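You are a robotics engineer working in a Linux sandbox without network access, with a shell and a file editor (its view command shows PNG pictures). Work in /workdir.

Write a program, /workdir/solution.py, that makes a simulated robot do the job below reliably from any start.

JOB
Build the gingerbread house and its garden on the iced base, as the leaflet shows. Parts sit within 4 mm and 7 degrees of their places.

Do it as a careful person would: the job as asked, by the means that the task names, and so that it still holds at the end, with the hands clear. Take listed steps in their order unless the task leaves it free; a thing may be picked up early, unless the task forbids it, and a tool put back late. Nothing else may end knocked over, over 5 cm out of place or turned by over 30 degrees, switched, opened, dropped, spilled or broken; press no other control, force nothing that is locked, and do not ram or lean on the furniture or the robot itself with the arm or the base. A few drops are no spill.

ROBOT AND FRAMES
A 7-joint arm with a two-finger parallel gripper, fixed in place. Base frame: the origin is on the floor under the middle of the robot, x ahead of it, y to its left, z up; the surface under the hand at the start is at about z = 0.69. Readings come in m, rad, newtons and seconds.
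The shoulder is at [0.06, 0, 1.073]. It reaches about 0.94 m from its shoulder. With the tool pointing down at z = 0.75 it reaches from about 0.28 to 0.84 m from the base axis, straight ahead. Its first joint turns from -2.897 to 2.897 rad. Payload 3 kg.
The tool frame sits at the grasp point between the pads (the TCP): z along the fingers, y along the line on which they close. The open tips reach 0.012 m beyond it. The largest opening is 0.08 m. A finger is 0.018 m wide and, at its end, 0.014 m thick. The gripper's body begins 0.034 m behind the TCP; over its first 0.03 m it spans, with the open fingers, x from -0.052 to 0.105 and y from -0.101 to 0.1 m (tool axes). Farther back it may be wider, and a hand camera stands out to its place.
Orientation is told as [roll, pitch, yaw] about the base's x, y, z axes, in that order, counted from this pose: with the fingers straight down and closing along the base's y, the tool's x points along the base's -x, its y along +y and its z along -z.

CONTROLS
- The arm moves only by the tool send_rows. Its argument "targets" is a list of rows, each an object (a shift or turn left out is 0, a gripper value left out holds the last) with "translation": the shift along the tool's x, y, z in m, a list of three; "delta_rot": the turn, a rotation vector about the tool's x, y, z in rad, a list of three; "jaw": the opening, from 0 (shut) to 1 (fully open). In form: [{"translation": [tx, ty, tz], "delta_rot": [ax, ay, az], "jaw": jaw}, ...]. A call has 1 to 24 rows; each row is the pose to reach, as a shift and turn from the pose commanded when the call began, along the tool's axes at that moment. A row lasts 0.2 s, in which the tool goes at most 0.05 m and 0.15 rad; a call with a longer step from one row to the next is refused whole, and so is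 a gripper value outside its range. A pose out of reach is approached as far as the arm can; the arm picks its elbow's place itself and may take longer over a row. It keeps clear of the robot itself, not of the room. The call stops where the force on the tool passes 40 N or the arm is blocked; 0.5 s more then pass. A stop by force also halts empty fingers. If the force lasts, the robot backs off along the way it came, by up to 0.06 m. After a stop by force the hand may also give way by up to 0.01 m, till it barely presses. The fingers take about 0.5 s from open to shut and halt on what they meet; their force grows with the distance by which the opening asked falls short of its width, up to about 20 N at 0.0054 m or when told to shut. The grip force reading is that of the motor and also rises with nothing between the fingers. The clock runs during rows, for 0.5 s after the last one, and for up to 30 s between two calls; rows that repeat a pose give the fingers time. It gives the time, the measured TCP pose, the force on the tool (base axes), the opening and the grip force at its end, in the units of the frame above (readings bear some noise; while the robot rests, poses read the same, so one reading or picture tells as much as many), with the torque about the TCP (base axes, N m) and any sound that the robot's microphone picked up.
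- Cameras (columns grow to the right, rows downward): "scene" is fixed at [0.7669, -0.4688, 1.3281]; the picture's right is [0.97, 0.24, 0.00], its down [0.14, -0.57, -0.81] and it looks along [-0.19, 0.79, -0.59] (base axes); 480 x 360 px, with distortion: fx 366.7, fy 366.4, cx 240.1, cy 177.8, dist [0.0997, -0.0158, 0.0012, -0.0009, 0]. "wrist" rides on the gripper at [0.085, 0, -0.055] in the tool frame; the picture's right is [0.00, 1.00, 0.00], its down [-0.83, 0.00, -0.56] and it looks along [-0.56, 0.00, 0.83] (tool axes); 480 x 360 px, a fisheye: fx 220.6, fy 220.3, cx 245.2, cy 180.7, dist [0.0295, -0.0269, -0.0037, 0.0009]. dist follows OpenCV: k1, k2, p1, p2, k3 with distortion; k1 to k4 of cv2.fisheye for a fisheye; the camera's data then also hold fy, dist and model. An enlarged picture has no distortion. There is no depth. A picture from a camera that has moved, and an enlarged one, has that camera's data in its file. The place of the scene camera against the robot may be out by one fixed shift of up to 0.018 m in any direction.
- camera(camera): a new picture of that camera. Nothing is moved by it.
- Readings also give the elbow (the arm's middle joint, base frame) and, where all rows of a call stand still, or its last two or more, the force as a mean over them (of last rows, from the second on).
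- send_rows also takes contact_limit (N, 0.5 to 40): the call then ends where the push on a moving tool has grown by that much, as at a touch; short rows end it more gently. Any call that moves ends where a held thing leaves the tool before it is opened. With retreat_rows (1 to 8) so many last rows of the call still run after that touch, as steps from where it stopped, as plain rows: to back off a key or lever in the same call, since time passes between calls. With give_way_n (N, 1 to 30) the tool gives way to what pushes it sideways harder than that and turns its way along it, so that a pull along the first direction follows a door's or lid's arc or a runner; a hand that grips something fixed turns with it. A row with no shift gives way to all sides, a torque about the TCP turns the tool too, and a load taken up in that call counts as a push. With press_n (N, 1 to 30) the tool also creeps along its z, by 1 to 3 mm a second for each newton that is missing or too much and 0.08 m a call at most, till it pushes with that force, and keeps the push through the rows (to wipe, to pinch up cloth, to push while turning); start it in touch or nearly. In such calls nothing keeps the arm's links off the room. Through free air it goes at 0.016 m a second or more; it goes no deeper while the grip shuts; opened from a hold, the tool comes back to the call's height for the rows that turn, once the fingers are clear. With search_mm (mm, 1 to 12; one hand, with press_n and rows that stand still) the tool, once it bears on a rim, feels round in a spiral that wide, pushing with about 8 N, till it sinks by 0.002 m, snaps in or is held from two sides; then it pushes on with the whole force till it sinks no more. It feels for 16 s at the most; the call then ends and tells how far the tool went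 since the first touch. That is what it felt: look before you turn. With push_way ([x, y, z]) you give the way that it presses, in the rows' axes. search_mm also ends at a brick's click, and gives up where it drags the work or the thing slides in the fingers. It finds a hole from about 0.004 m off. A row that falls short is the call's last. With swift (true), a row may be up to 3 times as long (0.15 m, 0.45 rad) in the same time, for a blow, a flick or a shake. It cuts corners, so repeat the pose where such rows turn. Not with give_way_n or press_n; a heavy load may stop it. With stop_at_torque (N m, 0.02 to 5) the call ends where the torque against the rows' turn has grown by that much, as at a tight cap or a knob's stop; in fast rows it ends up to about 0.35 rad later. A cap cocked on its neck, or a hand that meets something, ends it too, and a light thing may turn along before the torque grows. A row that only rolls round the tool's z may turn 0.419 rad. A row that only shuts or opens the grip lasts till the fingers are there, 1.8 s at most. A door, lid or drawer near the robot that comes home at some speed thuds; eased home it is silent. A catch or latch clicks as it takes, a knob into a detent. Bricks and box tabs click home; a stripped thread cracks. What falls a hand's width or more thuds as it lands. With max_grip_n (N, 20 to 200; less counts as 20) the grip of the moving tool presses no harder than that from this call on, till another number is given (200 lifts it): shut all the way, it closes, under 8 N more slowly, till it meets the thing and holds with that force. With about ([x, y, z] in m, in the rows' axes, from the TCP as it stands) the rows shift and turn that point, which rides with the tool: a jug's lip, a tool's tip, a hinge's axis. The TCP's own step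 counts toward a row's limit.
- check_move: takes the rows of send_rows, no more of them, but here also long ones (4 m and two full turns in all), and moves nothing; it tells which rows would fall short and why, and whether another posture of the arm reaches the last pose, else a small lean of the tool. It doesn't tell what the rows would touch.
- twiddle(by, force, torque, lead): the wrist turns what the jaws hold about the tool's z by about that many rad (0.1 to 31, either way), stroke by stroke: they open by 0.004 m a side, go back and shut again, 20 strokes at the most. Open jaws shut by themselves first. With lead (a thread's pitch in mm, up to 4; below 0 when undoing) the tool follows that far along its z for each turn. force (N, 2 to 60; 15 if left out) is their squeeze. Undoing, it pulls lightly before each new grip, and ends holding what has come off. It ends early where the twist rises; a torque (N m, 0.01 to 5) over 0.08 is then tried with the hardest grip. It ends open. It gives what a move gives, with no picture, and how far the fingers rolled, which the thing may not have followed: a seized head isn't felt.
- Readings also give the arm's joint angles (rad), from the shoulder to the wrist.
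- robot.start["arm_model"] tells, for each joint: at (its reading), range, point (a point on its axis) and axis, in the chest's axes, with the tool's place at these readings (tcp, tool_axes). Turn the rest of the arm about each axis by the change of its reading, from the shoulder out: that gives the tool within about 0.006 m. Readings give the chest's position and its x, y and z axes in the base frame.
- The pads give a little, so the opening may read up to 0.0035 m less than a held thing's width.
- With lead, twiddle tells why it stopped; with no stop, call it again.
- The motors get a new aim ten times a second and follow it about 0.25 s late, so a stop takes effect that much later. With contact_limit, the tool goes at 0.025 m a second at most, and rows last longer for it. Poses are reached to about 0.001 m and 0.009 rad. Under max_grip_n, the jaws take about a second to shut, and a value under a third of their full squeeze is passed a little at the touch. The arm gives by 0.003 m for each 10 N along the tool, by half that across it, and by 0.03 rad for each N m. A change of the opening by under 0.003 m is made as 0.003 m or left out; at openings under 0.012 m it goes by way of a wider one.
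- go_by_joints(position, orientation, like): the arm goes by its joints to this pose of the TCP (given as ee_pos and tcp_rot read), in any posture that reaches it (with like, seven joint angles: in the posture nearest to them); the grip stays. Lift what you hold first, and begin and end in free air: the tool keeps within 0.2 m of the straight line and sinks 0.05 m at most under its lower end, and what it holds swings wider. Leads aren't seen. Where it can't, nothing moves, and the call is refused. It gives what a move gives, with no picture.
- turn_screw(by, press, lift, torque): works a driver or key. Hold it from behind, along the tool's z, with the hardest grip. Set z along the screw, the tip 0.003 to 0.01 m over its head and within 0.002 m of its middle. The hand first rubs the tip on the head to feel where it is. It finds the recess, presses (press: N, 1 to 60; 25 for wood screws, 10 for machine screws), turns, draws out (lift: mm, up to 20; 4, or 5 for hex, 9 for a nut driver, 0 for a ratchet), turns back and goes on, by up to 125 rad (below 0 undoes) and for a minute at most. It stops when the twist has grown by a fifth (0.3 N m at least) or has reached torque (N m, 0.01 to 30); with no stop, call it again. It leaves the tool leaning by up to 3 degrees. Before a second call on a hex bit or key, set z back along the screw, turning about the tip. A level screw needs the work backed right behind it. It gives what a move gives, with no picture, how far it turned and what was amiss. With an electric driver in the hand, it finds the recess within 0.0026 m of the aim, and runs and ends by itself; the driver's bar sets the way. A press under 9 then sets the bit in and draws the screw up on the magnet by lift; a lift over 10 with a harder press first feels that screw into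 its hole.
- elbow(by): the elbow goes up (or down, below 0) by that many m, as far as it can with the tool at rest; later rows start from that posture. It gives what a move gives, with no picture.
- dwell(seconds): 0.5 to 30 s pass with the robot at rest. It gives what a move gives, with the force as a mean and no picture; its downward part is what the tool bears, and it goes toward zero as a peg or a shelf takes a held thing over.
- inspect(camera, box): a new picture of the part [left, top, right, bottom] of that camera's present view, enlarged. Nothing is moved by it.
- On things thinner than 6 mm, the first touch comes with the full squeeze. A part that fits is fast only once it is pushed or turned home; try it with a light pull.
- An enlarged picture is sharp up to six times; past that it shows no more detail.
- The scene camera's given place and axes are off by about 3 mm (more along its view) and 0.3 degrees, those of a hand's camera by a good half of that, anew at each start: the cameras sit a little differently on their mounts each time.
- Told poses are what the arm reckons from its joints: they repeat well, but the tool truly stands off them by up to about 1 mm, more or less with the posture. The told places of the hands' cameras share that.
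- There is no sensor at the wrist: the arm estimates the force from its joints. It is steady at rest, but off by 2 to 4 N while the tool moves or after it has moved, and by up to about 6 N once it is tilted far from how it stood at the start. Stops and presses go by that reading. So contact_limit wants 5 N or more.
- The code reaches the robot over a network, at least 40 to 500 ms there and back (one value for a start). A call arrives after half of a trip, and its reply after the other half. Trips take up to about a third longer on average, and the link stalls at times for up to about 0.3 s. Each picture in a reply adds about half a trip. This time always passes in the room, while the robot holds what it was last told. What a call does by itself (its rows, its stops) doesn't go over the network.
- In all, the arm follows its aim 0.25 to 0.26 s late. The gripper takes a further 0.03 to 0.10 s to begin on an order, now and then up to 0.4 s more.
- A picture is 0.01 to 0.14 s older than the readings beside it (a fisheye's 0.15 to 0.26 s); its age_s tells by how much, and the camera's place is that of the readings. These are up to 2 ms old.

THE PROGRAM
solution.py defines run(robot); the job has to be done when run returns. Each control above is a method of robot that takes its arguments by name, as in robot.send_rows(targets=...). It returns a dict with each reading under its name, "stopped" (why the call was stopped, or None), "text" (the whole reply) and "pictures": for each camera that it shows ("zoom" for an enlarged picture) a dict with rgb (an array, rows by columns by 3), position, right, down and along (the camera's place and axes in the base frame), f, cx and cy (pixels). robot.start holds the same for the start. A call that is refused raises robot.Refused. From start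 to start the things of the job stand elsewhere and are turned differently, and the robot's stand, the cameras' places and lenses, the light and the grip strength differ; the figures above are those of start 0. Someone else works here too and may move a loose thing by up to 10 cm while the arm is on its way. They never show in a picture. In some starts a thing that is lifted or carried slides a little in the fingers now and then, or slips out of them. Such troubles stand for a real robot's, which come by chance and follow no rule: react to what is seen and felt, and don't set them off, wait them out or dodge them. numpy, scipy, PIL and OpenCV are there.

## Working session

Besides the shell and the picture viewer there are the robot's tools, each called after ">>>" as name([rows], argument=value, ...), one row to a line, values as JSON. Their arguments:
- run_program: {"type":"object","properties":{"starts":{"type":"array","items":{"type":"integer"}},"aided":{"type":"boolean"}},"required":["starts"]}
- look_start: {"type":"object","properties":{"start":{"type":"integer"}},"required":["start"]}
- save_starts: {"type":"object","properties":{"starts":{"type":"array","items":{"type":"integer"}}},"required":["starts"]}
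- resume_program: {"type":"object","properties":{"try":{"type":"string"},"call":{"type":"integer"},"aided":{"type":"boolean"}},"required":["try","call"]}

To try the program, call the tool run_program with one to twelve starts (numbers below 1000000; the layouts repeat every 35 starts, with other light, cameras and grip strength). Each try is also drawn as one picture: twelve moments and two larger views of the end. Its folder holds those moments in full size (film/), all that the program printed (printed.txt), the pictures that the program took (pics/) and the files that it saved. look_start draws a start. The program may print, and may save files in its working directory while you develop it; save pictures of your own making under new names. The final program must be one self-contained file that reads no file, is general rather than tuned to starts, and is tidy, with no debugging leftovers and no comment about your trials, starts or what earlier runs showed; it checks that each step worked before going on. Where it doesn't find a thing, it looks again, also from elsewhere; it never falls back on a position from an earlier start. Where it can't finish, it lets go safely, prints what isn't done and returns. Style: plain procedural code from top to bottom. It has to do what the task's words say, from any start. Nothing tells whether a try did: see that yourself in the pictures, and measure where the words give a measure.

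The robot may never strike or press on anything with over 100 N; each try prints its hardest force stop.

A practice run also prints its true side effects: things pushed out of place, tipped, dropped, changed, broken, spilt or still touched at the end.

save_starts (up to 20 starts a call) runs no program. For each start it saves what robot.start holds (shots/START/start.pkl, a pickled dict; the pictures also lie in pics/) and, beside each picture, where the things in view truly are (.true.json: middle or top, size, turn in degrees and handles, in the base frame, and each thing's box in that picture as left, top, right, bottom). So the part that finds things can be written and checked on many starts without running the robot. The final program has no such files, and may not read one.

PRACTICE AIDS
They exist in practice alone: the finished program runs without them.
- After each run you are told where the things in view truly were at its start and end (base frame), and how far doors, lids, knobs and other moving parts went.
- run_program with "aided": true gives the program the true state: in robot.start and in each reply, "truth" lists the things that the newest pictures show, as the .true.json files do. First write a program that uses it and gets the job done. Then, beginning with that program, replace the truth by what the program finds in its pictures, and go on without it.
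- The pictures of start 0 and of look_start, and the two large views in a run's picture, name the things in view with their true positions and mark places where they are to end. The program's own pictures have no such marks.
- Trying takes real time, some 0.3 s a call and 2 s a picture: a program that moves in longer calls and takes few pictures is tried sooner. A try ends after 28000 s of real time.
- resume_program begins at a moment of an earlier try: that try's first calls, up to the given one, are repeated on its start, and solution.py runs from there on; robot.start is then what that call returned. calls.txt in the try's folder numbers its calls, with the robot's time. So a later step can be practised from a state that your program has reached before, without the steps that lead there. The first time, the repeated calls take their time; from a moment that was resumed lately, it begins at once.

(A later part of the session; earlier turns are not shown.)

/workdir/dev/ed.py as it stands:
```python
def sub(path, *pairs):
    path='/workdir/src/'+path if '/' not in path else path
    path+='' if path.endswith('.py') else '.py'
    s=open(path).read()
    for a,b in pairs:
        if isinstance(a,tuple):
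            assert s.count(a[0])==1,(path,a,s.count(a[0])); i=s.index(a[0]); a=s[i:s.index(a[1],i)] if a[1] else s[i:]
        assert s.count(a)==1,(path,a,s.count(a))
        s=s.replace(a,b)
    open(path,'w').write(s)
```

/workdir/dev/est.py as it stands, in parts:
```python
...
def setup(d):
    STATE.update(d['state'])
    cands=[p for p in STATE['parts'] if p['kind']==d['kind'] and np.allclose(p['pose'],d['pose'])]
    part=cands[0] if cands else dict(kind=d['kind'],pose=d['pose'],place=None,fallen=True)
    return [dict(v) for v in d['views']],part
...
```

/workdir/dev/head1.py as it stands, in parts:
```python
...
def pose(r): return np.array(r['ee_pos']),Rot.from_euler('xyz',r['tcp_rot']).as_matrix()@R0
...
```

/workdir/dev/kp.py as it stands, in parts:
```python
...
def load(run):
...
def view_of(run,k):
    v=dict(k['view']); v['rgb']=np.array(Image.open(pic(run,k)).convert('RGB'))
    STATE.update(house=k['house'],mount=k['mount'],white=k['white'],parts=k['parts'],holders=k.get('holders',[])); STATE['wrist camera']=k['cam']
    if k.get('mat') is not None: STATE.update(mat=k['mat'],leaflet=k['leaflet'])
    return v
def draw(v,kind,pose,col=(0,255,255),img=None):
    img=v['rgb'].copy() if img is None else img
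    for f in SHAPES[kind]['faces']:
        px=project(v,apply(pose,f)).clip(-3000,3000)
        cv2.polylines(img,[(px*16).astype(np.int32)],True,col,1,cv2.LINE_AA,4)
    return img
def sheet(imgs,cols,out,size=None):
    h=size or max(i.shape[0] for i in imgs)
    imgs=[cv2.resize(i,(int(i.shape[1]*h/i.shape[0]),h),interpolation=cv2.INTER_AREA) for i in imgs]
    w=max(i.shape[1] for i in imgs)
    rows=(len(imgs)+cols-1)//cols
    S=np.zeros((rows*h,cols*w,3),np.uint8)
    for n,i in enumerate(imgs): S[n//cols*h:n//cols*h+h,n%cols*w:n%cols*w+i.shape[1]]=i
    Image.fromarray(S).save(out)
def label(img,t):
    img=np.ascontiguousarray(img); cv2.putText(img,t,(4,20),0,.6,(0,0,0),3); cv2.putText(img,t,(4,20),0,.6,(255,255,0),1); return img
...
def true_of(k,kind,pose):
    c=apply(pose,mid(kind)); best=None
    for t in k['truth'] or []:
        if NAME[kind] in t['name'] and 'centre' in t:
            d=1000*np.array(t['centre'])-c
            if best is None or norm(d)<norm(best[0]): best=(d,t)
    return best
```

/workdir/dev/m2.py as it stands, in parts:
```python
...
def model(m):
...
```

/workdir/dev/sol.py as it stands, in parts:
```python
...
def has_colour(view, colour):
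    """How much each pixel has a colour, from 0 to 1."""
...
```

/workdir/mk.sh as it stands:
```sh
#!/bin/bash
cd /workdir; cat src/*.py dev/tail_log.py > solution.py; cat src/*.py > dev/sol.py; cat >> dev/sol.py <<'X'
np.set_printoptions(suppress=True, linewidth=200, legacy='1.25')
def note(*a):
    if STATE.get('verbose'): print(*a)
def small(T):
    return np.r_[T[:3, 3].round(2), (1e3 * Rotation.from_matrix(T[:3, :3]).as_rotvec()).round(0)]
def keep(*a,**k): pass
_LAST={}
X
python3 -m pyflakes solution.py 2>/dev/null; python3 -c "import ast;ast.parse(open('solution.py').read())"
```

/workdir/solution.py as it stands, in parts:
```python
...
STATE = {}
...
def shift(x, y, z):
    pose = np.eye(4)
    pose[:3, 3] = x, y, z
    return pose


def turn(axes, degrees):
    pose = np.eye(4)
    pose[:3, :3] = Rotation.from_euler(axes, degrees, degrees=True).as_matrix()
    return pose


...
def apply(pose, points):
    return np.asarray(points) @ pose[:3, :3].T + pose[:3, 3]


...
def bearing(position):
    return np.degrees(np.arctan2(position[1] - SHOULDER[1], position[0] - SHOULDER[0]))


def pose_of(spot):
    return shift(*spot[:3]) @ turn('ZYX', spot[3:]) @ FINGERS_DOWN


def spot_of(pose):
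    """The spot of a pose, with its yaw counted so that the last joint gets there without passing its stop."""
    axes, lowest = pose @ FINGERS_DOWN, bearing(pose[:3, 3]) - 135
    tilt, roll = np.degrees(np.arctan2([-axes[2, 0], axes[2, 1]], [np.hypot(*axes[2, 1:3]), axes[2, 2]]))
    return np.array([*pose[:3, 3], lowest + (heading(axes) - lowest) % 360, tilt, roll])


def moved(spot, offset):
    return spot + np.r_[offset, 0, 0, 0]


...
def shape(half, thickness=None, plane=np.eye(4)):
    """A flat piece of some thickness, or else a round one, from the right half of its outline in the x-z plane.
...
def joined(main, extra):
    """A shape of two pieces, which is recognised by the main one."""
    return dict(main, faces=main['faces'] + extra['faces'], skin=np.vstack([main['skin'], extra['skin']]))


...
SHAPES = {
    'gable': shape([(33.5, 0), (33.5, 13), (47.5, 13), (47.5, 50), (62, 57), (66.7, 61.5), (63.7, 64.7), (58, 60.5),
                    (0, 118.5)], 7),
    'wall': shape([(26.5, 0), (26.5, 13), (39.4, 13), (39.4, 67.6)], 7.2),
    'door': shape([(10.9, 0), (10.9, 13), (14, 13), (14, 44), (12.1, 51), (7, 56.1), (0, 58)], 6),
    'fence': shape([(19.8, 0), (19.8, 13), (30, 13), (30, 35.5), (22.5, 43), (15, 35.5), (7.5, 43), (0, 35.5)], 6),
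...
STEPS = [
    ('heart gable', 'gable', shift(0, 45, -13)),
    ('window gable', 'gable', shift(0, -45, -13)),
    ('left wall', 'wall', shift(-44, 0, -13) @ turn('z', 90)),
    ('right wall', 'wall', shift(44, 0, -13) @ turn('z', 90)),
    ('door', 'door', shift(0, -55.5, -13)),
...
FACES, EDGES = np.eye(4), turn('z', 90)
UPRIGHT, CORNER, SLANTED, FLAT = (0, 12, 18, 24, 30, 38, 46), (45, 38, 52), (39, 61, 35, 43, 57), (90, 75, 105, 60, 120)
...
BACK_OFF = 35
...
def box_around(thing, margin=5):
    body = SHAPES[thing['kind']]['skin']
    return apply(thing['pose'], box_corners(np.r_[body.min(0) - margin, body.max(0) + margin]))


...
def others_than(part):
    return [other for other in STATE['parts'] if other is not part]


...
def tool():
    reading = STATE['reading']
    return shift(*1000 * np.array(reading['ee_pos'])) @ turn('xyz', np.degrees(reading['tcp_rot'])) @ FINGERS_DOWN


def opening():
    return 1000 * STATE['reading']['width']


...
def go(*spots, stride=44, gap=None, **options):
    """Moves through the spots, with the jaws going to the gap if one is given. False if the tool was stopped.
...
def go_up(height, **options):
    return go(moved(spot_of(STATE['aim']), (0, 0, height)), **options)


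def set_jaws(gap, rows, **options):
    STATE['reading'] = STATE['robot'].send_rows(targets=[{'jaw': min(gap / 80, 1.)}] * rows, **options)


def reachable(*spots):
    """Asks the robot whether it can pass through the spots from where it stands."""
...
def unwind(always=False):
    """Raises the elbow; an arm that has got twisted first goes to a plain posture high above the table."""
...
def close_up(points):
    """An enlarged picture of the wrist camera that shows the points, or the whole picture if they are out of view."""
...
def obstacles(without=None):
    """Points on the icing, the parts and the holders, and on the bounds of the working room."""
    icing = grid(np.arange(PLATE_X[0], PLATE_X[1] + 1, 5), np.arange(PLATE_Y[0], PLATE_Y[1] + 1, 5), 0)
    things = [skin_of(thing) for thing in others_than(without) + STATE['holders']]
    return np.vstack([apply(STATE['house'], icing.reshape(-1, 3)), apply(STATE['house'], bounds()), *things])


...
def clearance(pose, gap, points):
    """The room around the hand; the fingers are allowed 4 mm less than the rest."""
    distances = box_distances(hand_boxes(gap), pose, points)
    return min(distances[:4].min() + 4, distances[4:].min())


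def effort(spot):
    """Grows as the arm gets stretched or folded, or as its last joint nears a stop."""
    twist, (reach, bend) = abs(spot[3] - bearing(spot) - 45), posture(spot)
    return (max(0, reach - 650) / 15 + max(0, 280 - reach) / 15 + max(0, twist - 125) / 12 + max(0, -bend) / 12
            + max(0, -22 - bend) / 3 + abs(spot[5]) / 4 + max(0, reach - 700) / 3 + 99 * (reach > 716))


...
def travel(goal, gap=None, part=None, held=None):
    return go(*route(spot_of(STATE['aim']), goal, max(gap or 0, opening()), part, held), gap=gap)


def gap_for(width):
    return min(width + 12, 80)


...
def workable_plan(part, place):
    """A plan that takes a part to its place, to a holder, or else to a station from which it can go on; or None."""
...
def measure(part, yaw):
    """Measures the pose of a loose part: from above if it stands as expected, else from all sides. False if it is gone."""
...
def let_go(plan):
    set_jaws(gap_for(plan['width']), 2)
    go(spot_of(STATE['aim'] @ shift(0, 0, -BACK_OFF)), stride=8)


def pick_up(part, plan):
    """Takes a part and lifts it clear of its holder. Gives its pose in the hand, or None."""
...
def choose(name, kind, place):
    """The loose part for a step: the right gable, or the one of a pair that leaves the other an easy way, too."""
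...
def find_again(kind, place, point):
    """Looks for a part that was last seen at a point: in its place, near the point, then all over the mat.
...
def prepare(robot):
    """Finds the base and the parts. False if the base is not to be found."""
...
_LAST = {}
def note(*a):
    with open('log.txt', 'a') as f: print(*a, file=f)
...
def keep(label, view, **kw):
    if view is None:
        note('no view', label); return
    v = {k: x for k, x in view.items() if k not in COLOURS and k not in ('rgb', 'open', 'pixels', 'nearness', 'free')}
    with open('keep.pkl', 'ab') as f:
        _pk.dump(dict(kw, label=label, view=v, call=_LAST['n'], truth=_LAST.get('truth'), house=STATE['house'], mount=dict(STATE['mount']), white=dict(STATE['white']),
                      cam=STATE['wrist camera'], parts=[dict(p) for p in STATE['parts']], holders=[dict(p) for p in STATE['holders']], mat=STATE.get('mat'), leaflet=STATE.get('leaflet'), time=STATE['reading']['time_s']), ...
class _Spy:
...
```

```bash
cd /workdir/dev; sed -i "s/^    STATE.update(d\['state'\])/    STATE.update(d['state']); [h.setdefault('for',h['kind'][:-7]) for h in STATE['holders']]; [p.setdefault('place',None) for p in STATE['parts']]/" est.py; export OMP_NUM_THREADS=1 OPENBLAS_NUM_THREADS=1; (timeout 570 python3 t44.py 0 > /tmp/r2.txt 2>&1 &  timeout 570 python3 t44.py 1 > /tmp/r3.txt 2>&1; wait); cat /tmp/r2.txt /tmp/r3.txt | sort -n | tail -90
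```

```text
0 016 15 wall [-139.  -73.    1.] up [0.24 0.93 0.27] w68 t28 r17>14 mat 7s
2 016 15 roof panel [163. -56.   4.] up [-0.27  0.01  0.96] w22 t15 r0>45 F 0s
4 016 15 yellow gumdrop [ 343. -162.   -9.] up [ 0.  1. -0.] w17 t50 r0>-38 F 3s
5 016 15 yellow gumdrop [ 340. -158.   -9.] up [-0.  1.  0.] w17 t51 r0>-38 F 4s
6 016 15 fence [  60. -148.   -4.] up [0.   0.85 0.53] w60 t-2 r0>28 mat 52s
7 016 15 fence [240. -99. -15.] up [-0. -1. -0.] w60 t-28 r0>60 holder 3s
14 016 17 red gumdrop [ 338. -158.   -9.] up [ 0.  1. -0.] w17 t-29 r0>61 F 5s
15 016 17 red gumdrop [ 339. -161.   -9.] up [-0.  1.  0.] w17 t-28 r0>61 F 3s
16 016 17 fence [-240.  -96.   -9.] up [-0.01  0.96  0.29] w60 t38 r0>-34 holder 1s
17 016 2 door [-207.  -46.   -6.] up [-0.27  0.92 -0.27] w28 t43 r-21>29 mat 136s
18 016 2 ridge stick [   4. -191.  -12.] up [0. 0. 1.] w12 t0 r0>0 F 0s
21 016 2 fence [-90. -98.   3.] up [ 0.  1. -0.] drag 57s
22 016 7 tree top [181.   4. -15.] up [ 0.  1. -0.] NOTHING 9s
23 016 7 purple gumdrop [ 92. -77.   9.] up [-0.  1. -0.] w17 t-28 r0>60 F 1s
24 016 8 wall [-165.  -17.    0.] up [-0.08  0.99  0.11] w68 t10 r6>15 mat 7s
33 017 53 tree top [199.  -1.  -5.] up [-0.  1. -0.] drag 45s
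34 017 53 tree top [193.  11.  -5.] up [ 0. -1. -0.] drag 42s
35 017 53 tree top [186.  13.  -4.] up [-0.  1. -0.] drag 41s
36 017 53 tree top [181.  19.  -4.] up [-0.  1. -0.] drag 35s
39 019 42 tree foot [288. 153. -15.] up [0. 1. 0.] NOTHING 7s
44 019 51 door [ -3. -91.   3.] up [-0.  1. -0.] w28 t-28 r0>61 holder 10s
47 020 70 wall [-232.   -1.   -5.] up [0.12 0.97 0.2 ] NOTHING 14s
48 020 70 wall [-341.   95.   22.] up [ 1.  0. -0.] w8 t51 r0>-37 holder 1s
50 020 71 door [   0. -101.    3.] up [-0.  1.  0.] w28 t-28 r0>60 holder 9s
51 020 71 tree foot [-161.   15.   11.] up [-0.99 -0.02 -0.11] w6 t50 r-1>-46 holder 4s
52 020 71 tree foot [-105.   16.   19.] up [-0.99 -0.    0.14] w6 t58 r0>-24 F 1s
53 020 71 tree foot [-104.   15.   18.] up [-0.99 -0.    0.13] w6 t58 r0>-24 F 1s
54 020 71 tree foot [180.  15.   3.] up [ 0.96  0.   -0.26] NOTHING 11s
55 020 71 tree foot [103.  16.  18.] up [0.99 0.01 0.13] w6 t-36 r0>46 F 1s
56 020 71 tree foot [97. 14. 21.] up [-0.94 -0.01 -0.33] drag 14s
57 020 71 tree top [-102.   14.   51.] up [ 0.   -0.14  0.99] w6 t0 r-7>0 F 0s
58 020 71 tree top [-102.   16.   52.] up [-0.04 -0.14  0.99] w6 t2 r-8>0 F 0s
59 020 71 tree top [144.  12.  11.] up [0.01 0.69 0.72] drag 13s
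60 020 71 tree top [138.  10.   1.] up [0.   0.89 0.45] NOTHING 13s
61 020 71 tree top [139.   2.   1.] up [0.   0.89 0.45] NOTHING 13s
62 020 71 tree top [141.  -4.   1.] up [-0.01  0.91  0.43] NOTHING 13s
63 020 71 tree top [140.  -6.   1.] up [0.   0.9  0.43] NOTHING 13s
64 020 71 tree top [142. -11.   0.] up [-0.    0.91  0.41] NOTHING 13s
65 020 71 tree top [-105.   15.   51.] up [ 0.   -0.14  0.99] w6 t0 r-7>0 F 0s
66 020 71 tree top [108.  15.  37.] up [ 0.   -0.14  0.99] NOTHING 15s
70 020 73 door [-204.   80.   -8.] up [ 0.16  0.96 -0.23] w28 t-28 r-10>-14 mat 137s
71 020 73 door [-81. -89.   3.] up [-0. -1.  0.] w28 t55 r0>-35 holder 2s
72 020 73 tree top [155. -32. -10.] up [ 0.28  0.95 -0.11] NOTHING 13s
73 020 74 wall [-250.   91.   -8.] up [-0.    0.98 -0.19] NOTHING 7s
74 020 74 tree foot [-100.   47.    3.] up [-0.  1. -0.] drag 19s
75 020 74 tree foot [ 80. -94.   3.] up [0. 1. 0.] drag 28s
76 020 74 tree foot [ 89. -70.   3.] up [-0. -1.  0.] drag 33s
77 020 74 tree foot [ 79. -28.   3.] up [0. 1. 0.] drag 20s
79 020 75 door [-166.  149.  -12.] up [-0.15  0.99 -0.04] drag 140s
81 020 75 tree foot [164.  65.  -8.] up [-0.33 -0.94 -0.05] NOTHING 7s
82 020 76 wall [158.  -4.   0.] up [-0.04  0.98 -0.18] NOTHING 10s
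```

```bash
cd /workdir/dev; cat slips.py; python3 slips.py $(cd ../runs; ls -d 015_* 017_* 019_* 021_*) 2>&1 | tail -50 | cut -c1-200; grep -H LOST ../runs/01[3579]_*/log.txt ../runs/021_*/log.txt | cut -c9-80
```

```text
import sys; sys.path.insert(0,'/workdir/dev')
from kp import *
n=0
for run in sys.argv[1:]:
    run=run.rstrip('/').split('/')[-1]
    try: K=load(run)
    except Exception: continue
    first=None
    for k in K:
        if k['label'] in('gripped','lead'):
            pose=k['view']['tool']@k['held']
            r=true_of(k,k['kind'],pose)
            want=np.degrees(np.arccos(min(1,pose[2,2])))
            cur=(k['view']['tool'][:3,:3].T@r[0],r[1]['tilt']-want) if r and norm(r[0])<40 else None
            if k['label']=='gripped': first=cur
            if k['label']=='lead' and cur and first:
                n+=1
                if norm(cur[0]-first[0])>2.2 or abs(cur[1]-first[1])>1.6 or norm(cur[0])>3 or abs(cur[1])>2.1:
                    print(run,k['call'],'t',round(k['time']),'%-12s'%k['kind'],first[0].round(1),round(first[1],1),'->',cur[0].round(1),round(cur[1],1),'gravity',(-k['view']['tool'][2,:3]).round(1),'gap',round(k['view']['gap'],1))
print(n,'carries')
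015_start12 77 t 102 gable        [ 0.5 -0.1 -0.6] -0.0 -> [ 4.8  0.1 19.1] -0.0 gravity [0.2 0.  1. ] gap 7.0
015_start3 550 t 774 yellow gumdrop [-1.4 -0.4 -1.3] -0.2 -> [-0.6  1.7 -0.7] 0.6 gravity [ 0.5 -0.   0.9] gap 16.6
015_start3 649 t 921 post         [ 1.6  0.6 -1.9] 0.9 -> [-1.2 -0.8 -3.5] 0.9 gravity [ 0.5 -0.   0.9] gap 15.1
015_start4 196 t 340 door         [ 1.   0.3 -0.6] -0.2 -> [-0.4  0.1  1.7] 0.7 gravity [-0.5 -0.   0.9] gap 26.7
015_start6 164 t 250 wall         [ 0.1  0.9 -0.3] -0.1 -> [ 0.4 -0.8 14.7] 0.9 gravity [0. 0. 1.] gap 6.5
015_start6 487 t 756 red gumdrop  [0.6 1.2 0.4] -0.0 -> [ 0.7 -1.4 -0.7] -0.3 gravity [ 0.2 -0.   1. ] gap 16.7
015_start6 528 t 829 yellow gumdrop [-0.8  0.7 -0.3] -0.0 -> [ 1.4  0.3 -0.8] -0.4 gravity [ 0.5 -0.   0.9] gap 16.7
015_start7 77 t 105 gable        [-0.3  0.1 -0.8] -0.2 -> [-0.6  0.3 18.8] -0.1 gravity [-0.  0.  1.] gap 7.4
017_start37 431 t 563 tree top     [ 0.2 -0.3 -0.7] 1.0 -> [-1.1  1.8 -1.7] 0.6 gravity [0. 0. 1.] gap 5.3
017_start38 464 t 627 tree top     [ 2.6  0.4 -0.4] -0.3 -> [ 0.4 -1.1 -0.5] -0.3 gravity [ 0. -0.  1.] gap 5.3
017_start38 570 t 771 roof panel   [-1.4 -0.3 -0.3] -0.1 -> [-0.9  0.6  4. ] -0.6 gravity [-0.7 -0.   0.7] gap 21.3
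017_start41 218 t 328 door         [ 0.6  0.  -0.6] -0.0 -> [ 0.1 -0.4  2.4] 1.9 gravity [-0.5  0.   0.9] gap 26.4
017_start41 429 t 624 roof panel   [-0.9  0.3 -0.6] -0.1 -> [1.5 0.1 1.2] -4.8 gravity [ 0.7 -0.   0.7] gap 21.2
017_start41 544 t 773 red gumdrop  [ 0.1  0.4 -1. ] -0.2 -> [0.1 0.2 2.1] -0.2 gravity [ 0.2 -0.   1. ] gap 16.8
017_start41 654 t 933 purple gumdrop [-0.5 -0.5 -0.9] -0.1 -> [ 0.8 -0.3  1.9] -0.2 gravity [0.2 0.  1. ] gap 16.4
019_start36 313 t 438 tree foot    [ 0.  -0.4 -1.1] -0.1 -> [-1.9  0.4  4.9] -0.2 gravity [-0.4  0.   0.9] gap 5.5
019_start36 437 t 607 tree top     [-0.4 -0.9 -0.2] -0.2 -> [0.1 1.2 0.5] -0.3 gravity [-0. -0.  1.] gap 5.2
019_start36 532 t 740 roof panel   [-0.4 -1.1 -0.4] -0.2 -> [-1.  -0.2  6.9] -0.3 gravity [0.7 0.  0.7] gap 20.8
019_start42 305 t 525 tree foot    [ 0.7  0.3 -0.2] -0.3 -> [-14.   -0.4  23. ] 12.7 gravity [-0.4  0.   0.9] gap 5.3
019_start42 407 t 668 tree foot    [ 0.7  0.3 -0.2] -0.3 -> [-14.6  -0.6  22.7] 13.7 gravity [-0.4 -0.   0.9] gap 5.3
019_start42 519 t 825 tree foot    [ 0.7  0.3 -0.2] -0.3 -> [-15.4   0.2  21.4] 17.0 gravity [-0.4 -0.   0.9] gap 5.3
019_start42 632 t 984 tree foot    [ 0.7  0.3 -0.2] -0.3 -> [-16.8   0.2  20.5] 19.8 gravity [-0.4  0.   0.9] gap 5.3
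019_start46 333 t 487 door         [ 2.   0.4 -6.2] -0.2 -> [ 2.2  0.2 -5.5] -0.3 gravity [-0.5 -0.   0.9] gap 26.9
019_start46 861 t 1240 fence        [ 0.2  0.  -2.2] 0.7 -> [ 0.3 -0.2 -3.2] 0.9 gravity [ 0.2 -0.   1. ] gap 5.5
019_start51 602 t 946 roof panel   [-0.1 -0.1 -0.6] -0.2 -> [-0.6 -0.5  2.2] -1.9 gravity [-0.7 -0.   0.7] gap 21.1
021_start105 416 t 744 tree top     [ 2.9 -0.4 -0.6] -0.1 -> [ 3.2  0.2 -0.2] -0.4 gravity [-0.  0.  1.] gap 4.5
021_start106 126 t 194 gable        [ 0.2 -0.8 -2.9] -0.2 -> [ 0.8  0.  -2.9] 0.4 gravity [-0. -0.  1.] gap 6.6
021_start106 164 t 250 wall         [ 0.5 -0.2 -2.3] -0.1 -> [-0.8 -0.5 -3.7] -0.1 gravity [-0.  0.  1.] gap 7.0
021_start106 267 t 418 door         [ 0.8 -0.9 -2. ] -0.1 -> [ 0.4  2.7 -1.3] -0.2 gravity [-0.5  0.   0.9] gap 26.9
021_start106 306 t 494 tree foot    [ 0.6 -0.3 -2.6] -0.0 -> [ 2.7 -0.8 -1.6] -0.2 gravity [-0.3 -0.   1. ] gap 5.1
021_start106 355 t 568 tree foot    [ 0.   0.3 -2.3] -0.3 -> [ 0.9  0.1 10.9] 0.7 gravity [ 0. -0.  1.] gap 5.5
021_start106 608 t 983 roof panel   [ 0.3  0.5 -1.5] -0.1 -> [ 1.5 -0.8 -0.7] -2.1 gravity [ 0.7 -0.   0.7] gap 21.1
021_start110 152 t 188 wall         [-1.   0.6 -0.8] -0.1 -> [ 1.3  1.4 -0.7] -0.2 gravity [ 0. -0.  1.] gap 7.5
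021_start114 116 t 149 gable        [ 0.1 -0.3 -1.1] -0.1 -> [ 0.6 -0.2  7.5] -0.3 gravity [ 0. -0.  1.] gap 7.4
021_start114 617 t 819 yellow gumdrop [ 0.5 -0.1 -1. ] -0.2 -> [ 1.9 -0.5  1.5] 0.5 gravity [0.5 0.  0.9] gap 16.7
021_start114 696 t 923 post         [-0.2 -0.5 -0.2] -0.1 -> [ 2.6 -0.3  4. ] -0.2 gravity [ 0.5 -0.   0.9] gap 9.1
748 carries
015_start12/log.txt:LOST 544.6 [320. -73. 160.]
015_start6/log.txt:LOST 692.4 [  50. -152.   73.]
017_start53/log.txt:LOST 514.1 [169.  34. 149.]
019_start51/log.txt:LOST 377.9 [  0. -67.  58.]
019_start53/log.txt:LOST 98.9 [-49.  54. 139.]
021_start106/log.txt:LOST 790.8 [205. -73. 141.]
021_start111/log.txt:LOST 931.2 [  -1. -148.  167.]
021_start111/log.txt:LOST 1236.4 [-60. -88.  70.]
```

```bash
cd /workdir/dev; cat > t45.py <<'E'
from kp import *
ims=[]
for run,n in (('016_start8',5),('021_start106',2),('021_start114',2),('019_start48',2)):
    ks=[k for k in load(run) if k['label'] in('after','look') and k['kind']=='post' and (k['label']=='after' or k.get('fallen'))]
    for k in ks[1::3][:n]:
        v=view_of(run,k); ims.append(label(v['rgb'].copy(),run[-3:]+' %d'%k['call']))
        ims.append((np.dstack([has_colour(v,'pale red'),has_colour(v,'green'),has_colour(v,'mat')])*255).astype(np.uint8))
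sheet(ims,8,'/tmp/a.png',200)
E
python3 t45.py
```

```text
(no output)
```

View /tmp/a.png

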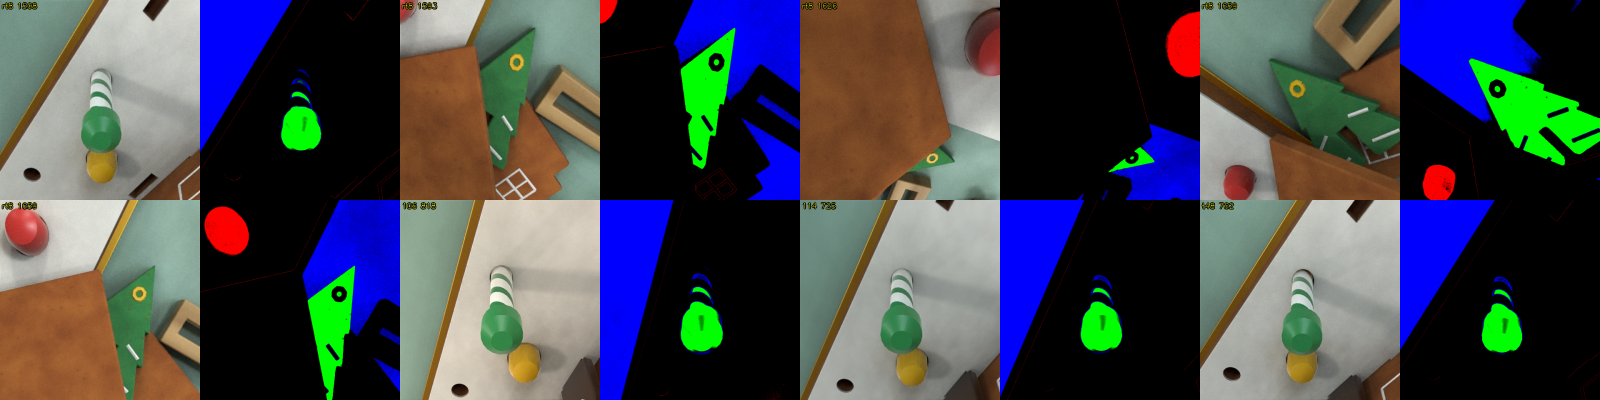

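```bash
cd /workdir; grep -h -B3 -A1 -E '^grip .*\] (0|1)\.[0-9]+ ' runs/020_start*/log.txt runs/017_start53/log.txt | grep -E '^plan|^grip|there' | cut -c1-150 | head -50; grep -E "tree (top|foot)'" -A2 dev/src_020/b_model.py | sed -n '8,22p'
```

```text
plan 1 8.8 [8.6 8.6] 31 [-0. -9. 44.] [ 516. -450.  742.   94.    5.    1.] [ 518. -414.  764.   91.  -39.   -0.] final
there 0.94 241
grip [ 0.02 -0.21  0.36  3.   -0.    1.  ] 0.0 [-0.801, 0.785, 0.023, 1.843, -0.171, 0.459, -2.265]
plan 1 17.7 [4.7 7.3] 31 [ 0. 13. 38.] [ 514. -447.  734.  -84.   -2.   -0.] [ 518. -418.  759.  -89.   61.    0.] final
there 0.97 111
grip [-0.17 -0.14 -0.26  2.    5.   -2.  ] 0.0 [-0.651, 0.805, -0.12, 1.829, 0.138, 0.483, 0.613]
plan 1 17.5 [4.7 7.3] 31 [ 0. 13. 38.] [ 506. -448.  734.  -82.   -2.   -0.] [ 518. -418.  759.  -89.   61.    0.] final
there 0.97 121
grip [-0.21 -0.08 -0.78 -5.    7.    2.  ] 0.0 [-0.663, 0.794, -0.119, 1.85, 0.145, 0.476, 0.56]
plan 1 18.1 [6.1 6.3] 43 [ 0. 13. 20.] [ 504. -466.  725.  -79.    5.    0.] [ 419. -380.  736.   46.  -20.   -0.] STATION
plan 1 14.8 [5.7 9.8] 31 [ -0. -13.  44.] [ 402. -397.  736. -134.   51.    0.] [ 518. -418.  764.   91.  -39.   -0.] final
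there 0.97 198
grip [-0.05  0.34  0.04  5.    2.    7.  ] 0.0 [-0.73, 0.862, -0.093, 1.703, 0.197, 0.656, 0.431]
plan 1 17.8 [6.4 6.3] 43 [ 0. 13. 20.] [ 502. -466.  725.  -78.    5.   -0.] [ 419. -380.  736.   46.  -20.   -0.] STATION
plan 1 14.8 [5.7 9.8] 31 [ -0. -13.  44.] [ 402. -397.  736. -134.   51.    0.] [ 518. -418.  764.   91.  -39.   -0.] final
there 0.96 179
grip [-0.31  0.01 -0.27 -1.    7.   -5.  ] 0.0 [-0.744, 0.862, -0.079, 1.698, 0.178, 0.674, 0.421]
plan 1 39.0 [5.2 7.5] 43 [ -0. -13.  38.] [ 423. -349.  735. -166.   51.   -0.] [446.  75. 740.  -0. -39.   0.] STATION
there 0.92 221
grip [-0.42  0.14  0.29  4.   -0.   -5.  ] 0.0 [-1.033, 0.63, 0.089, 2.257, 1.716, 0.773, 0.316]
plan 1 10.2 [6.4 7.3] 31 [ 0. 13. 38.] [734. 103. 728. 145. -29.  -0.] [627. 170. 758. -45.  61.  -0.] final
there 0.96 164
grip [ 0.26 -0.08  0.64 -3.   -4.    2.  ] 0.4 [0.049, 1.185, 0.03, 1.038, 0.291, 1.333, -2.592]
plan 1 9.1 [7.3 7.3] 31 [ 0. 13. 38.] [717. 108. 728. 153. -29.  -0.] [627. 170. 758. -45.  61.  -0.] final
there 0.97 157
grip [-0.06  0.31  0.08 -1.    3.   -2.  ] 0.0 [0.091, 1.133, 0.002, 1.129, 0.267, 1.319, -2.71]
plan 1 13.9 [5.8 7.6] 31 [ 0. 13. 38.] [703.  70. 735. -46.  -2.  -0.] [698.  99. 758. -45.  57.  -0.] final
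there 0.99 116
grip [-0.01 -0.72 -0.36 -2.    6.   -2.  ] 0.0 [0.215, 0.82, -0.106, 1.785, 0.106, 0.522, 0.848]
plan 1 22.6 [6.6 4.5] 31 [ 0. 13. 38.] [707.  68. 734. -50.  -1.  -1.] [769.  46. 740. 225.  61.   0.] STATION
there 0.98 103
grip [-0.37  0.13 -0.07 -2.    6.    1.  ] 0.7 [0.204, 0.838, -0.101, 1.745, 0.098, 0.567, 0.922]
plan 1 12.3 [5.2 4.4] 43 [ 0. 13. 33.] [600. -12. 718.  90. -29.   0.] [384. 390. 735.  45.  61.   0.] STATION
there 0.95 181
grip [-0.13 -0.14  0.09 -2.    3.    5.  ] 0.0 [-0.101, 0.703, -0.005, 2.047, 0.911, 0.663, -2.477]
plan 1 12.5 [5.2 4.4] 43 [ 0. 13. 33.] [604. -12. 718. 101. -29.  -0.] [384. 390. 735.  45.  61.   0.] STATION
there 0.94 188
grip [ 0.51  0.19 -0.26  4.    3.   -2.  ] 0.0 [-0.098, 0.726, -0.021, 1.991, 0.766, 0.744, -2.536]
plan 1 12.6 [5.2 4.4] 43 [ 0. 13. 33.] [594. -14. 718. 107. -29.  -0.] [384. 390. 735.  45.  61.   0.] STATION
there 0.93 181
grip [0.03 0.15 0.58 4.   0.   2.  ] 0.0 [-0.084, 0.721, -0.042, 1.997, 0.728, 0.782, -2.599]
plan 1 6.6 [7.5 8.9] 31 [ 0. 13. 43.] [638. 128. 728.  60. -29.  -0.] [592. 205. 763. -45.  61.  -0.] final
there 0.96 138
grip [ 0.81  0.21  0.29 -5.    5.   -5.  ] 0.0 [-0.522, 0.909, 0.604, 2.152, -0.241, -0.016, -0.976]
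plan 1 6.8 [7.5 8.9] 31 [ 0. 13. 43.] [642. 140. 729.  57. -29.  -0.] [592. 205. 763. -45.  61.  -0.] final
there 0.9 154
grip [-0.16 -0.06  0.13 -4.    5.    0.  ] 0.0 [-0.476, 0.913, 0.567, 2.126, -0.393, -0.037, -0.757]
plan 1 7.3 [7.  8.9] 31 [ 0. 13. 43.] [638. 148. 729.  49. -29.  -0.] [592. 205. 763. -45.  61.  -0.] final
there 0.89 159
grip [ 0.06  0.75 -0.53  2.    1.    0.  ] 0.0 [-0.353, 0.871, 0.468, 2.161, -0.358, -0.152, -0.588]
for held_kind, half_length in HOLDERS.items():
    SHAPES[held_kind + ' holder'] = shape([(half_length, 0), (half_length, 10)], 26)
--
             'door': 'chocolate', 'tree foot': 'green', 'tree top': 'green', 'post': 'green', 'ridge stick': 'pale red',
             'red gumdrop': 'red', 'yellow gumdrop': 'yellow', 'purple gumdrop': 'purple', 'mat': 'mat'}

--
    ('left tree foot', 'tree foot', shift(-100, 15, -13)),
    ('right tree foot', 'tree foot', shift(100, 15, -13)),
    ('left tree top', 'tree top', shift(-100, 15, 0) @ turn('z', 90)),
    ('right tree top', 'tree top', shift(100, 15, 0) @ turn('z', 90)),
    ('left roof panel', 'roof panel', shift(0, 0, 106) @ turn('y', -45) @ shift(-42, 0, 0)),
    ('right roof panel', 'roof panel', shift(0, 0, 106) @ turn('y', 45) @ shift(42, 0, 0)),
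--
    'tree foot': [(6, FACES, (42, 45, 48), (0, 5, -5), UPRIGHT), (43, EDGES, (33,), (), (61, 57, 70, 90)),
```

```bash
cd /workdir/dev; cat > t46.py <<'E'
from kp import *
ims=[]
for run in ('020_start71','020_start76','020_start78','020_start80','020_start74','017_start53'):
    K=load(run); n=0
    for a,b in zip(K,K[1:]):
        if a['label']=='pregrasp' and b['label']=='gripped' and 'tree' in a['kind'] and abs(a['pose'][2,1])>.8 and n<3:
            n+=1
            v=view_of(run,a); ims.append(label(draw(v,a['kind'],a['pose']),run[-2:]+' pre'))
            v=view_of(run,b); g=inv(b['held']); ims.append(label(draw(v,a['kind'],a['pose']),'g%.0f z%.0f'%(v['gap'],g[2,3])))
            r0=true_of(a,a['kind'],a['pose']); r1=true_of(b,a['kind'],a['pose'])
            print(run,a['kind'],'gap',round(v['gap']),'tcp',g[:3,3].round(),'dir',g[:3,2].round(2),'moved (part frame)',(a['pose'][:3,:3].T@(r1[0]-r0[0])).round(),r0[1]['tilt'],r1[1]['tilt'],r1[1]['yaw']-r0[1]['yaw'])
sheet(ims,8,'/tmp/a.png',200)
E
python3 t46.py
```

```text
020_start71 tree top gap 0 tcp [ 0. 13. 38.] dir [-0.   -0.88 -0.48] moved (part frame) [ 6. -1.  0.] 65 66 -1.0
020_start71 tree top gap 0 tcp [ 0. 14. 39.] dir [-0.   -0.88 -0.48] moved (part frame) [ 4. -1. -1.] 65 68 2.0
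020_start71 tree top gap 0 tcp [ 0. 13. 20.] dir [-0.   -0.94 -0.34] moved (part frame) [ 1. -1. -0.] 66 66 -1.0
020_start76 tree top gap 0 tcp [ 0. 12. 38.] dir [-0.   -0.87 -0.49] moved (part frame) [ -4.   8. -18.] 90 116 5.0
020_start76 tree top gap 0 tcp [ 0. 13. 38.] dir [-0.   -0.88 -0.48] moved (part frame) [-11.   0. -31.] 90 90 21.0
020_start78 tree top gap 0 tcp [ 0. 13. 39.] dir [-0.   -0.84 -0.54] moved (part frame) [-1. -0. -3.] 60 67 -1.0
020_start78 tree top gap 1 tcp [ 0. 13. 38.] dir [-0.   -0.88 -0.48] moved (part frame) [-3. -1. -3.] 63 68 3.0
020_start80 tree foot gap 64 tcp [-0. 12. 34.] dir [-0.26 -0.96  0.  ] moved (part frame) [ 1.  0. -1.] 90 91 0.0
020_start80 tree foot gap 0 tcp [ 0. 13. 33.] dir [-0.   -0.88 -0.48] moved (part frame) [ -0.   0. -24.] 90 90 -349.0
020_start80 tree foot gap 0 tcp [ 0. 13. 34.] dir [-0.   -0.88 -0.48] moved (part frame) [  6.   0. -19.] 90 90 6.0
020_start74 tree foot gap 65 tcp [ 0. 12. 34.] dir [-0.26 -0.97  0.  ] moved (part frame) [0. 0. 0.] 90 90 0.0
020_start74 tree foot gap 12 tcp [ 0. 14. 33.] dir [-0.   -0.84 -0.54] moved (part frame) [  1.  -0. -23.] 90 90 12.0
020_start74 tree foot gap 0 tcp [ -0. -12.  39.] dir [ 0.    0.63 -0.78] moved (part frame) [  0.  -0. -43.] 90 90 0.0
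017_start53 tree top gap 0 tcp [ 0. 12. 44.] dir [-0.   -0.88 -0.48] moved (part frame) [ -2.  -0. -14.] 93 93 -3.0
017_start53 tree top gap 0 tcp [ 0. 13. 43.] dir [-0.   -0.88 -0.48] moved (part frame) [-6. -0. -4.] 93 93 -8.0
017_start53 tree top gap 0 tcp [ 0. 13. 43.] dir [-0.   -0.88 -0.48] moved (part frame) [-1. -0. -2.] 93 94 0.0
```

View /tmp/a.png

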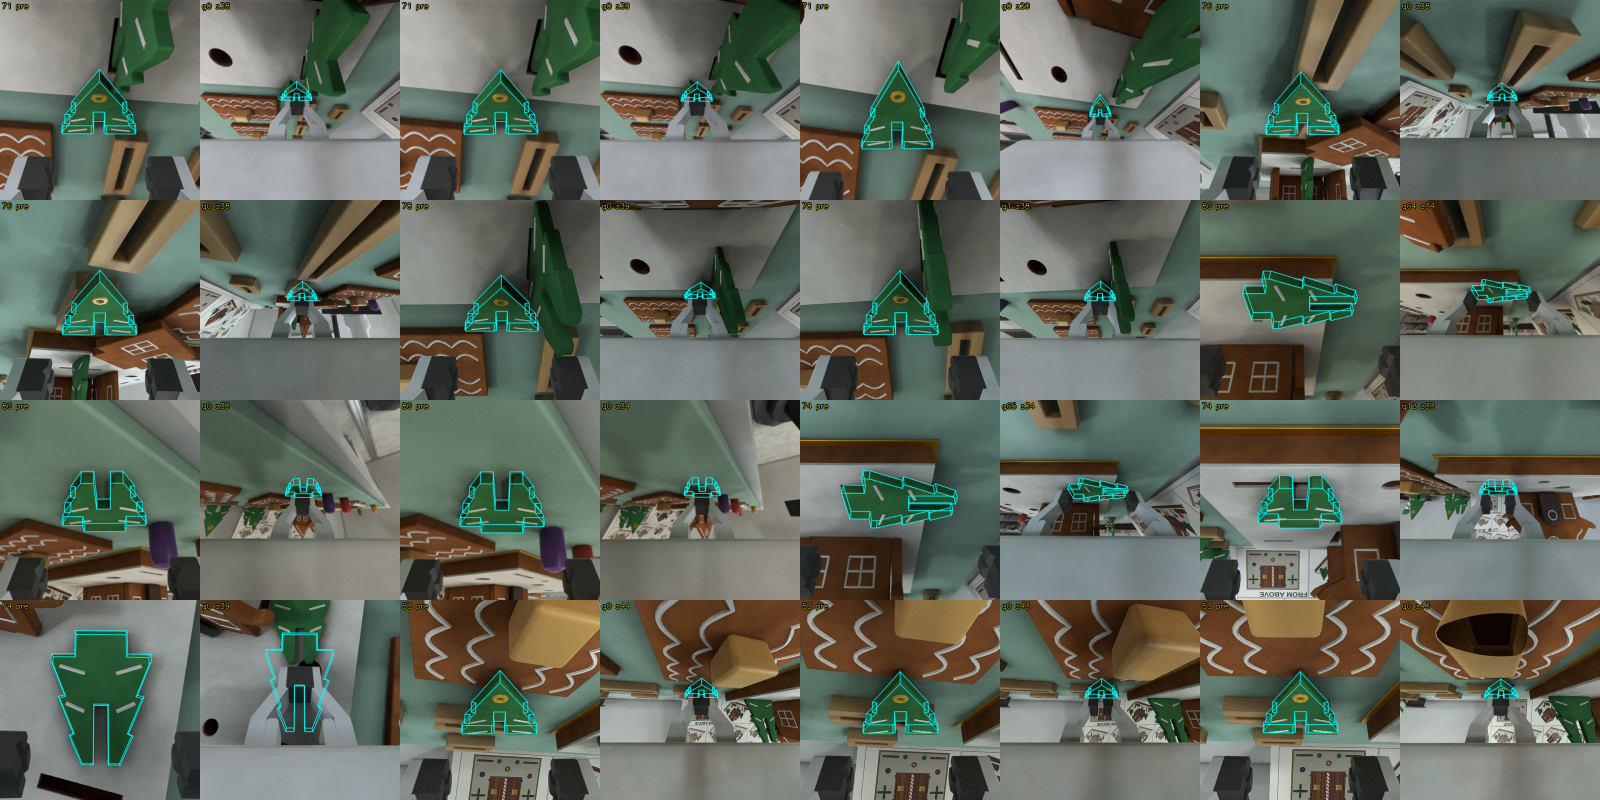

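```bash
cd /workdir/dev; cat > e9.py <<'E'
from ed import sub
sub('b_model',
("""    'post': joined(shape([(5, 54), (7.5, 57), (7.5, 67), (5, 70)]), shape([(4.75, 0), (4.75, 54)])),
""","""    'post': joined(shape(POST[1:]), shape(POST[:2])),
"""),
("GUMDROP = [(8.1, 0),","POST = [(4.75, 0), (4.75, 54), (7.5, 57), (7.5, 67), (5, 70)]\nGUMDROP = [(8.1, 0),"),
("GUMDROPS = ['red","WHOLE_POST = shape(POST)\nGUMDROPS = ['red"),
("""    'post': [(10, FACES, (42,), (0, 3), UPRIGHT), (15, FACES, (60, 63, 66), (0, 3, 6), UPRIGHT)],
""","""    'post': [(10, FACES, (42,), (0, 3), UPRIGHT), (15, FACES, (60, 63, 66), (0, 3, 6), UPRIGHT),
             (15, FACES, (66,), (), SLANTED), (10, FACES, (36, 40), (), SLANTED + FLAT)],
"""),
("def faces_of(thing):",'''def model_of(kind, fallen):
    """The shape by which a kind is recognised: the stripes of a post's stem only show well when it lies."""
    return WHOLE_POST if fallen and kind == 'post' else SHAPES[kind]


def faces_of(thing):'''))
sub('e_find',
("if not fallen or kind == 'post':","if not fallen:"),
("5 if kind in ('ridge stick', 'door') else 1.6","5 if kind in ('ridge stick', 'door', 'post') else 1.6"),
("sides = [side @ shift(*-SHAPES[kind]['within'].mean(0)) for side in sides]","sides = [side @ shift(*-model_of(kind, True)['within'].mean(0)) for side in sides]"),
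("points = apply(rest, SHAPES[kind][name]) - [0, 0, floor[2]]","points = apply(rest, model_of(kind, rest[2, 2] < .5)[name]) - [0, 0, floor[2]]"),
("""    kind, values = part['kind'], np.zeros(7)
    x, y, z = apply(inv(STATE['house']) @ pose, SHAPES[kind]['edges']).T
""","""    kind, model, values = part['kind'], model_of(part['kind'], pose[2, 2] < .8), np.zeros(7)
    x, y, z = apply(inv(STATE['house']) @ pose, model['edges']).T
"""),
("dict(SHAPES[kind], edges=SHAPES[kind]['edges'][bare], along=SHAPES[kind]['along'][bare])","dict(model, edges=model['edges'][bare], along=model['along'][bare])"))
sub('b_model',("def model_of(kind, fallen):","def model_of(kind, lying):"),("WHOLE_POST if fallen and","WHOLE_POST if lying and"))
E
python3 e9.py
cat > tail_exp.py <<'E'


# DEV: grip experiments on lying parts
import os
def truth_note(tag, kind, pose):
    v = close_up(box_around({'kind': kind, 'pose': pose}, 25)); keep('lead', v, kind=kind, held=inv(tool()) @ pose)
    b = SHAPES[kind]['skin']; c = apply(pose, (b.min(0) + b.max(0)) / 2)
    ts = [t for t in _LAST['truth'] or [] if 'centre' in t and kind.split()[-1] in t['name']]
    if ts:
        t = min(ts, key=lambda t: norm(1000 * np.array(t['centre']) - c))
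        note('TRUTH', tag, (pose[:3, :3].T @ (1000 * np.array(t['centre']) - c)).round(1), 'tilt', t['tilt'], 'want', round(np.degrees(np.arccos(pose[2, 2]))), 'gap', round(opening(), 1))
def topple(kind, xy):
    name, _, place = next(s for s in STEPS if s[1] == kind)
    part = choose(name, kind, place); unwind(always=True)
    plan = workable_plan(part, place); measure(part, spot_of(plan['source'] @ plan['grasp'])[3]); plan = workable_plan(part, place)
    held = pick_up(part, plan)
    goal = STATE['house'] @ shift(*xy, 14) @ turn('z', 90) @ turn('x', 20)
    spot = min((spot_of(goal @ turn('z', s) @ inv(held)) for s in (0, 180)), key=effort)
    travel(moved(spot, (0, 0, 20)), None, part, held); go_up(-40, stride=3, contact_limit=6)
    point = (tool() @ held)[:3, 3]; set_jaws(80, 3); go_up(60)
    STATE['parts'] = others_than(part)
    return find_again(kind, place, point), place
def trial(part, place, tag, width, frame, z, tilt, depth=1.2, touch=False, x0=0):
    unwind(always=True); kind = part['kind']
    if not measure(part, bearing(part['pose'][:3, 3]) + 45):
        point = part['pose'][:3, 3]; STATE['parts'] = others_than(part); part = find_again(kind, place, point)
        measure(part, bearing(part['pose'][:3, 3]) + 45)
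    truth_note('before ' + tag, kind, part['pose'])
    tip = np.abs(apply(turn('y', tilt), [(9, 0, 12), (-9, 0, 12)])[:, 0]).max()
    x = tip + depth - SHAPES[kind]['skin'][:, 1].max()
    best = None
    for spin in range(0, 360, 180):
        for side in (1, -1):
            g = frame @ pose_of([side * x, 0, z, 0, side * tilt, 0]); h = part['pose'] @ turn('z', spin) @ g
            if h[2, 2] < -.3 and abs(h[2, 1]) < .3 and (best is None or effort(spot_of(h)) < best[0]): best = effort(spot_of(h)), spin, g
    if best is None: note('EXP no way', tag); return part
    plan = dict(width=width, source=part['pose'] @ turn('z', best[1]), grasp=best[2], family=0)
    hand = plan['source'] @ plan['grasp']; note('EXP', tag, spot_of(hand).round(), 'room', clearance(hand, gap_for(width), obstacles(part)))
    if touch:
        travel(spot_of(hand @ shift(0, 0, -BACK_OFF)), gap_for(width)); go(spot_of(hand), stride=4, contact_limit=8)
        go_up(-6, stride=1, contact_limit=5); e = tool()[2, 3] - hand[2, 3]; note('TOUCH', tilt, round(e, 2), STATE['reading']['force'])
        plan['grasp'] = inv(plan['source']) @ shift(0, 0, e + .5) @ hand; go_up(10)
    held = pick_up(part, plan)
    note('EXP RESULT', tag, held is not None)
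    if held is not None:
        low = spot_of(STATE['aim']); go_up(70); truth_note('lifted ' + tag, kind, tool() @ held)
        if tilt < 80 and frame is not None:
            here = spot_of(STATE['aim']); there = here.copy(); there[4] -= 90 * np.sign(here[4])
            if reachable(there): go(there); truth_note('upright ' + tag, kind, tool() @ held); go(here)
        go(low, stride=10); go_up(-22, stride=3, contact_limit=6); part['pose'] = tool() @ held; let_go(plan)
    return part
def run(robot):
    prepare(_Spy(robot)); n = int(''.join(c for c in os.getcwd().split('start')[-1] if c.isdigit()) or 0) // 35; note(os.getcwd(), n)
    T = {0: ('tree top', [('skirt v', 52, EDGES, 2, 90, 1.2, True), ('tip22 v', 43, EDGES, 22.3, 90), ('tip41 v', 31, EDGES, 41, 90), ('skirt 61', 52, EDGES, 2, 61), ('skirt 43', 52, EDGES, 5.3, 43)]),
         1: ('tree top', [('skirt 61 touch', 52, EDGES, 2, 61, 1.2, True), ('skirt 43 touch', 52, EDGES, 5.3, 43, 1.2, True), ('tip22 75', 43, EDGES, 21, 75), ('tip22 61 touch', 43, EDGES, 21, 61, 1.2, True), ('tip41 61 touch', 31, EDGES, 40, 61, 1.2, True)]),
         2: ('tree foot', [('skirt v', 52, EDGES, 15, 90), ('tip35 v', 43, EDGES, 35.3, 90), ('skirt 61', 52, EDGES, 15, 61), ('skirt 43', 52, EDGES, 18.3, 43), ('tip35 61 touch', 43, EDGES, 34, 61, 1.2, True)]),
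         3: ('post', [('stem v', 10, FACES, 36, 90, 2.5), ('stem 43', 10, FACES, 36, 43, 2.5), ('head 43', 15, FACES, 66, 43), ('head 61', 15, FACES, 62, 61)]),
         4: ('gable', [('tab v', 67, EDGES, 2.5, 90), ('tab 45 touch', 67, EDGES, 8.5, 45, 1.2, True), ('tab 52', 67, EDGES, 8.5, 52), ('tab 38', 67, EDGES, 9, 38)])}[n % 5]
    part, place = topple(T[0], (10, -10) if T[0] != 'post' else (0, 10))
    for t in T[1]:
        if part is not None: part = trial(part, place, *t)
    note('real', _time.time() - _T0, 'sim', STATE['reading']['time_s'])
E
cd ..; ./mk.sh; cat dev/tail_exp.py >> solution.py; python3 -m pyflakes solution.py; grep -n "'post'\] *=\|getcwd" solution.py | head
```

```text
1658:    prepare(_Spy(robot)); n = int(''.join(c for c in os.getcwd().split('start')[-1] if c.isdigit()) or 0) // 35; note(os.getcwd(), n)
python3.13: No module named pyflakes
```

```bash
cd /workdir; python3 - <<'E'
s=open('dev/tail_exp.py').read()
s=s.replace("n = int(''.join(c for c in os.getcwd().split('start')[-1] if c.isdigit()) or 0) // 35; note(os.getcwd(), n)","n = int(norm(np.array([(572,275),(498,-310),(536,240),(536,310),(499,-260)]) - STATE['house'][:2, 3], axis=1).argmin()); note(os.getcwd(), n)")
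open('dev/tail_exp.py','w').write(s)
E
./mk.sh; cat dev/tail_exp.py >> solution.py; python3 -c "import ast;ast.parse(open('solution.py').read())"
```

```text
(no output)
```

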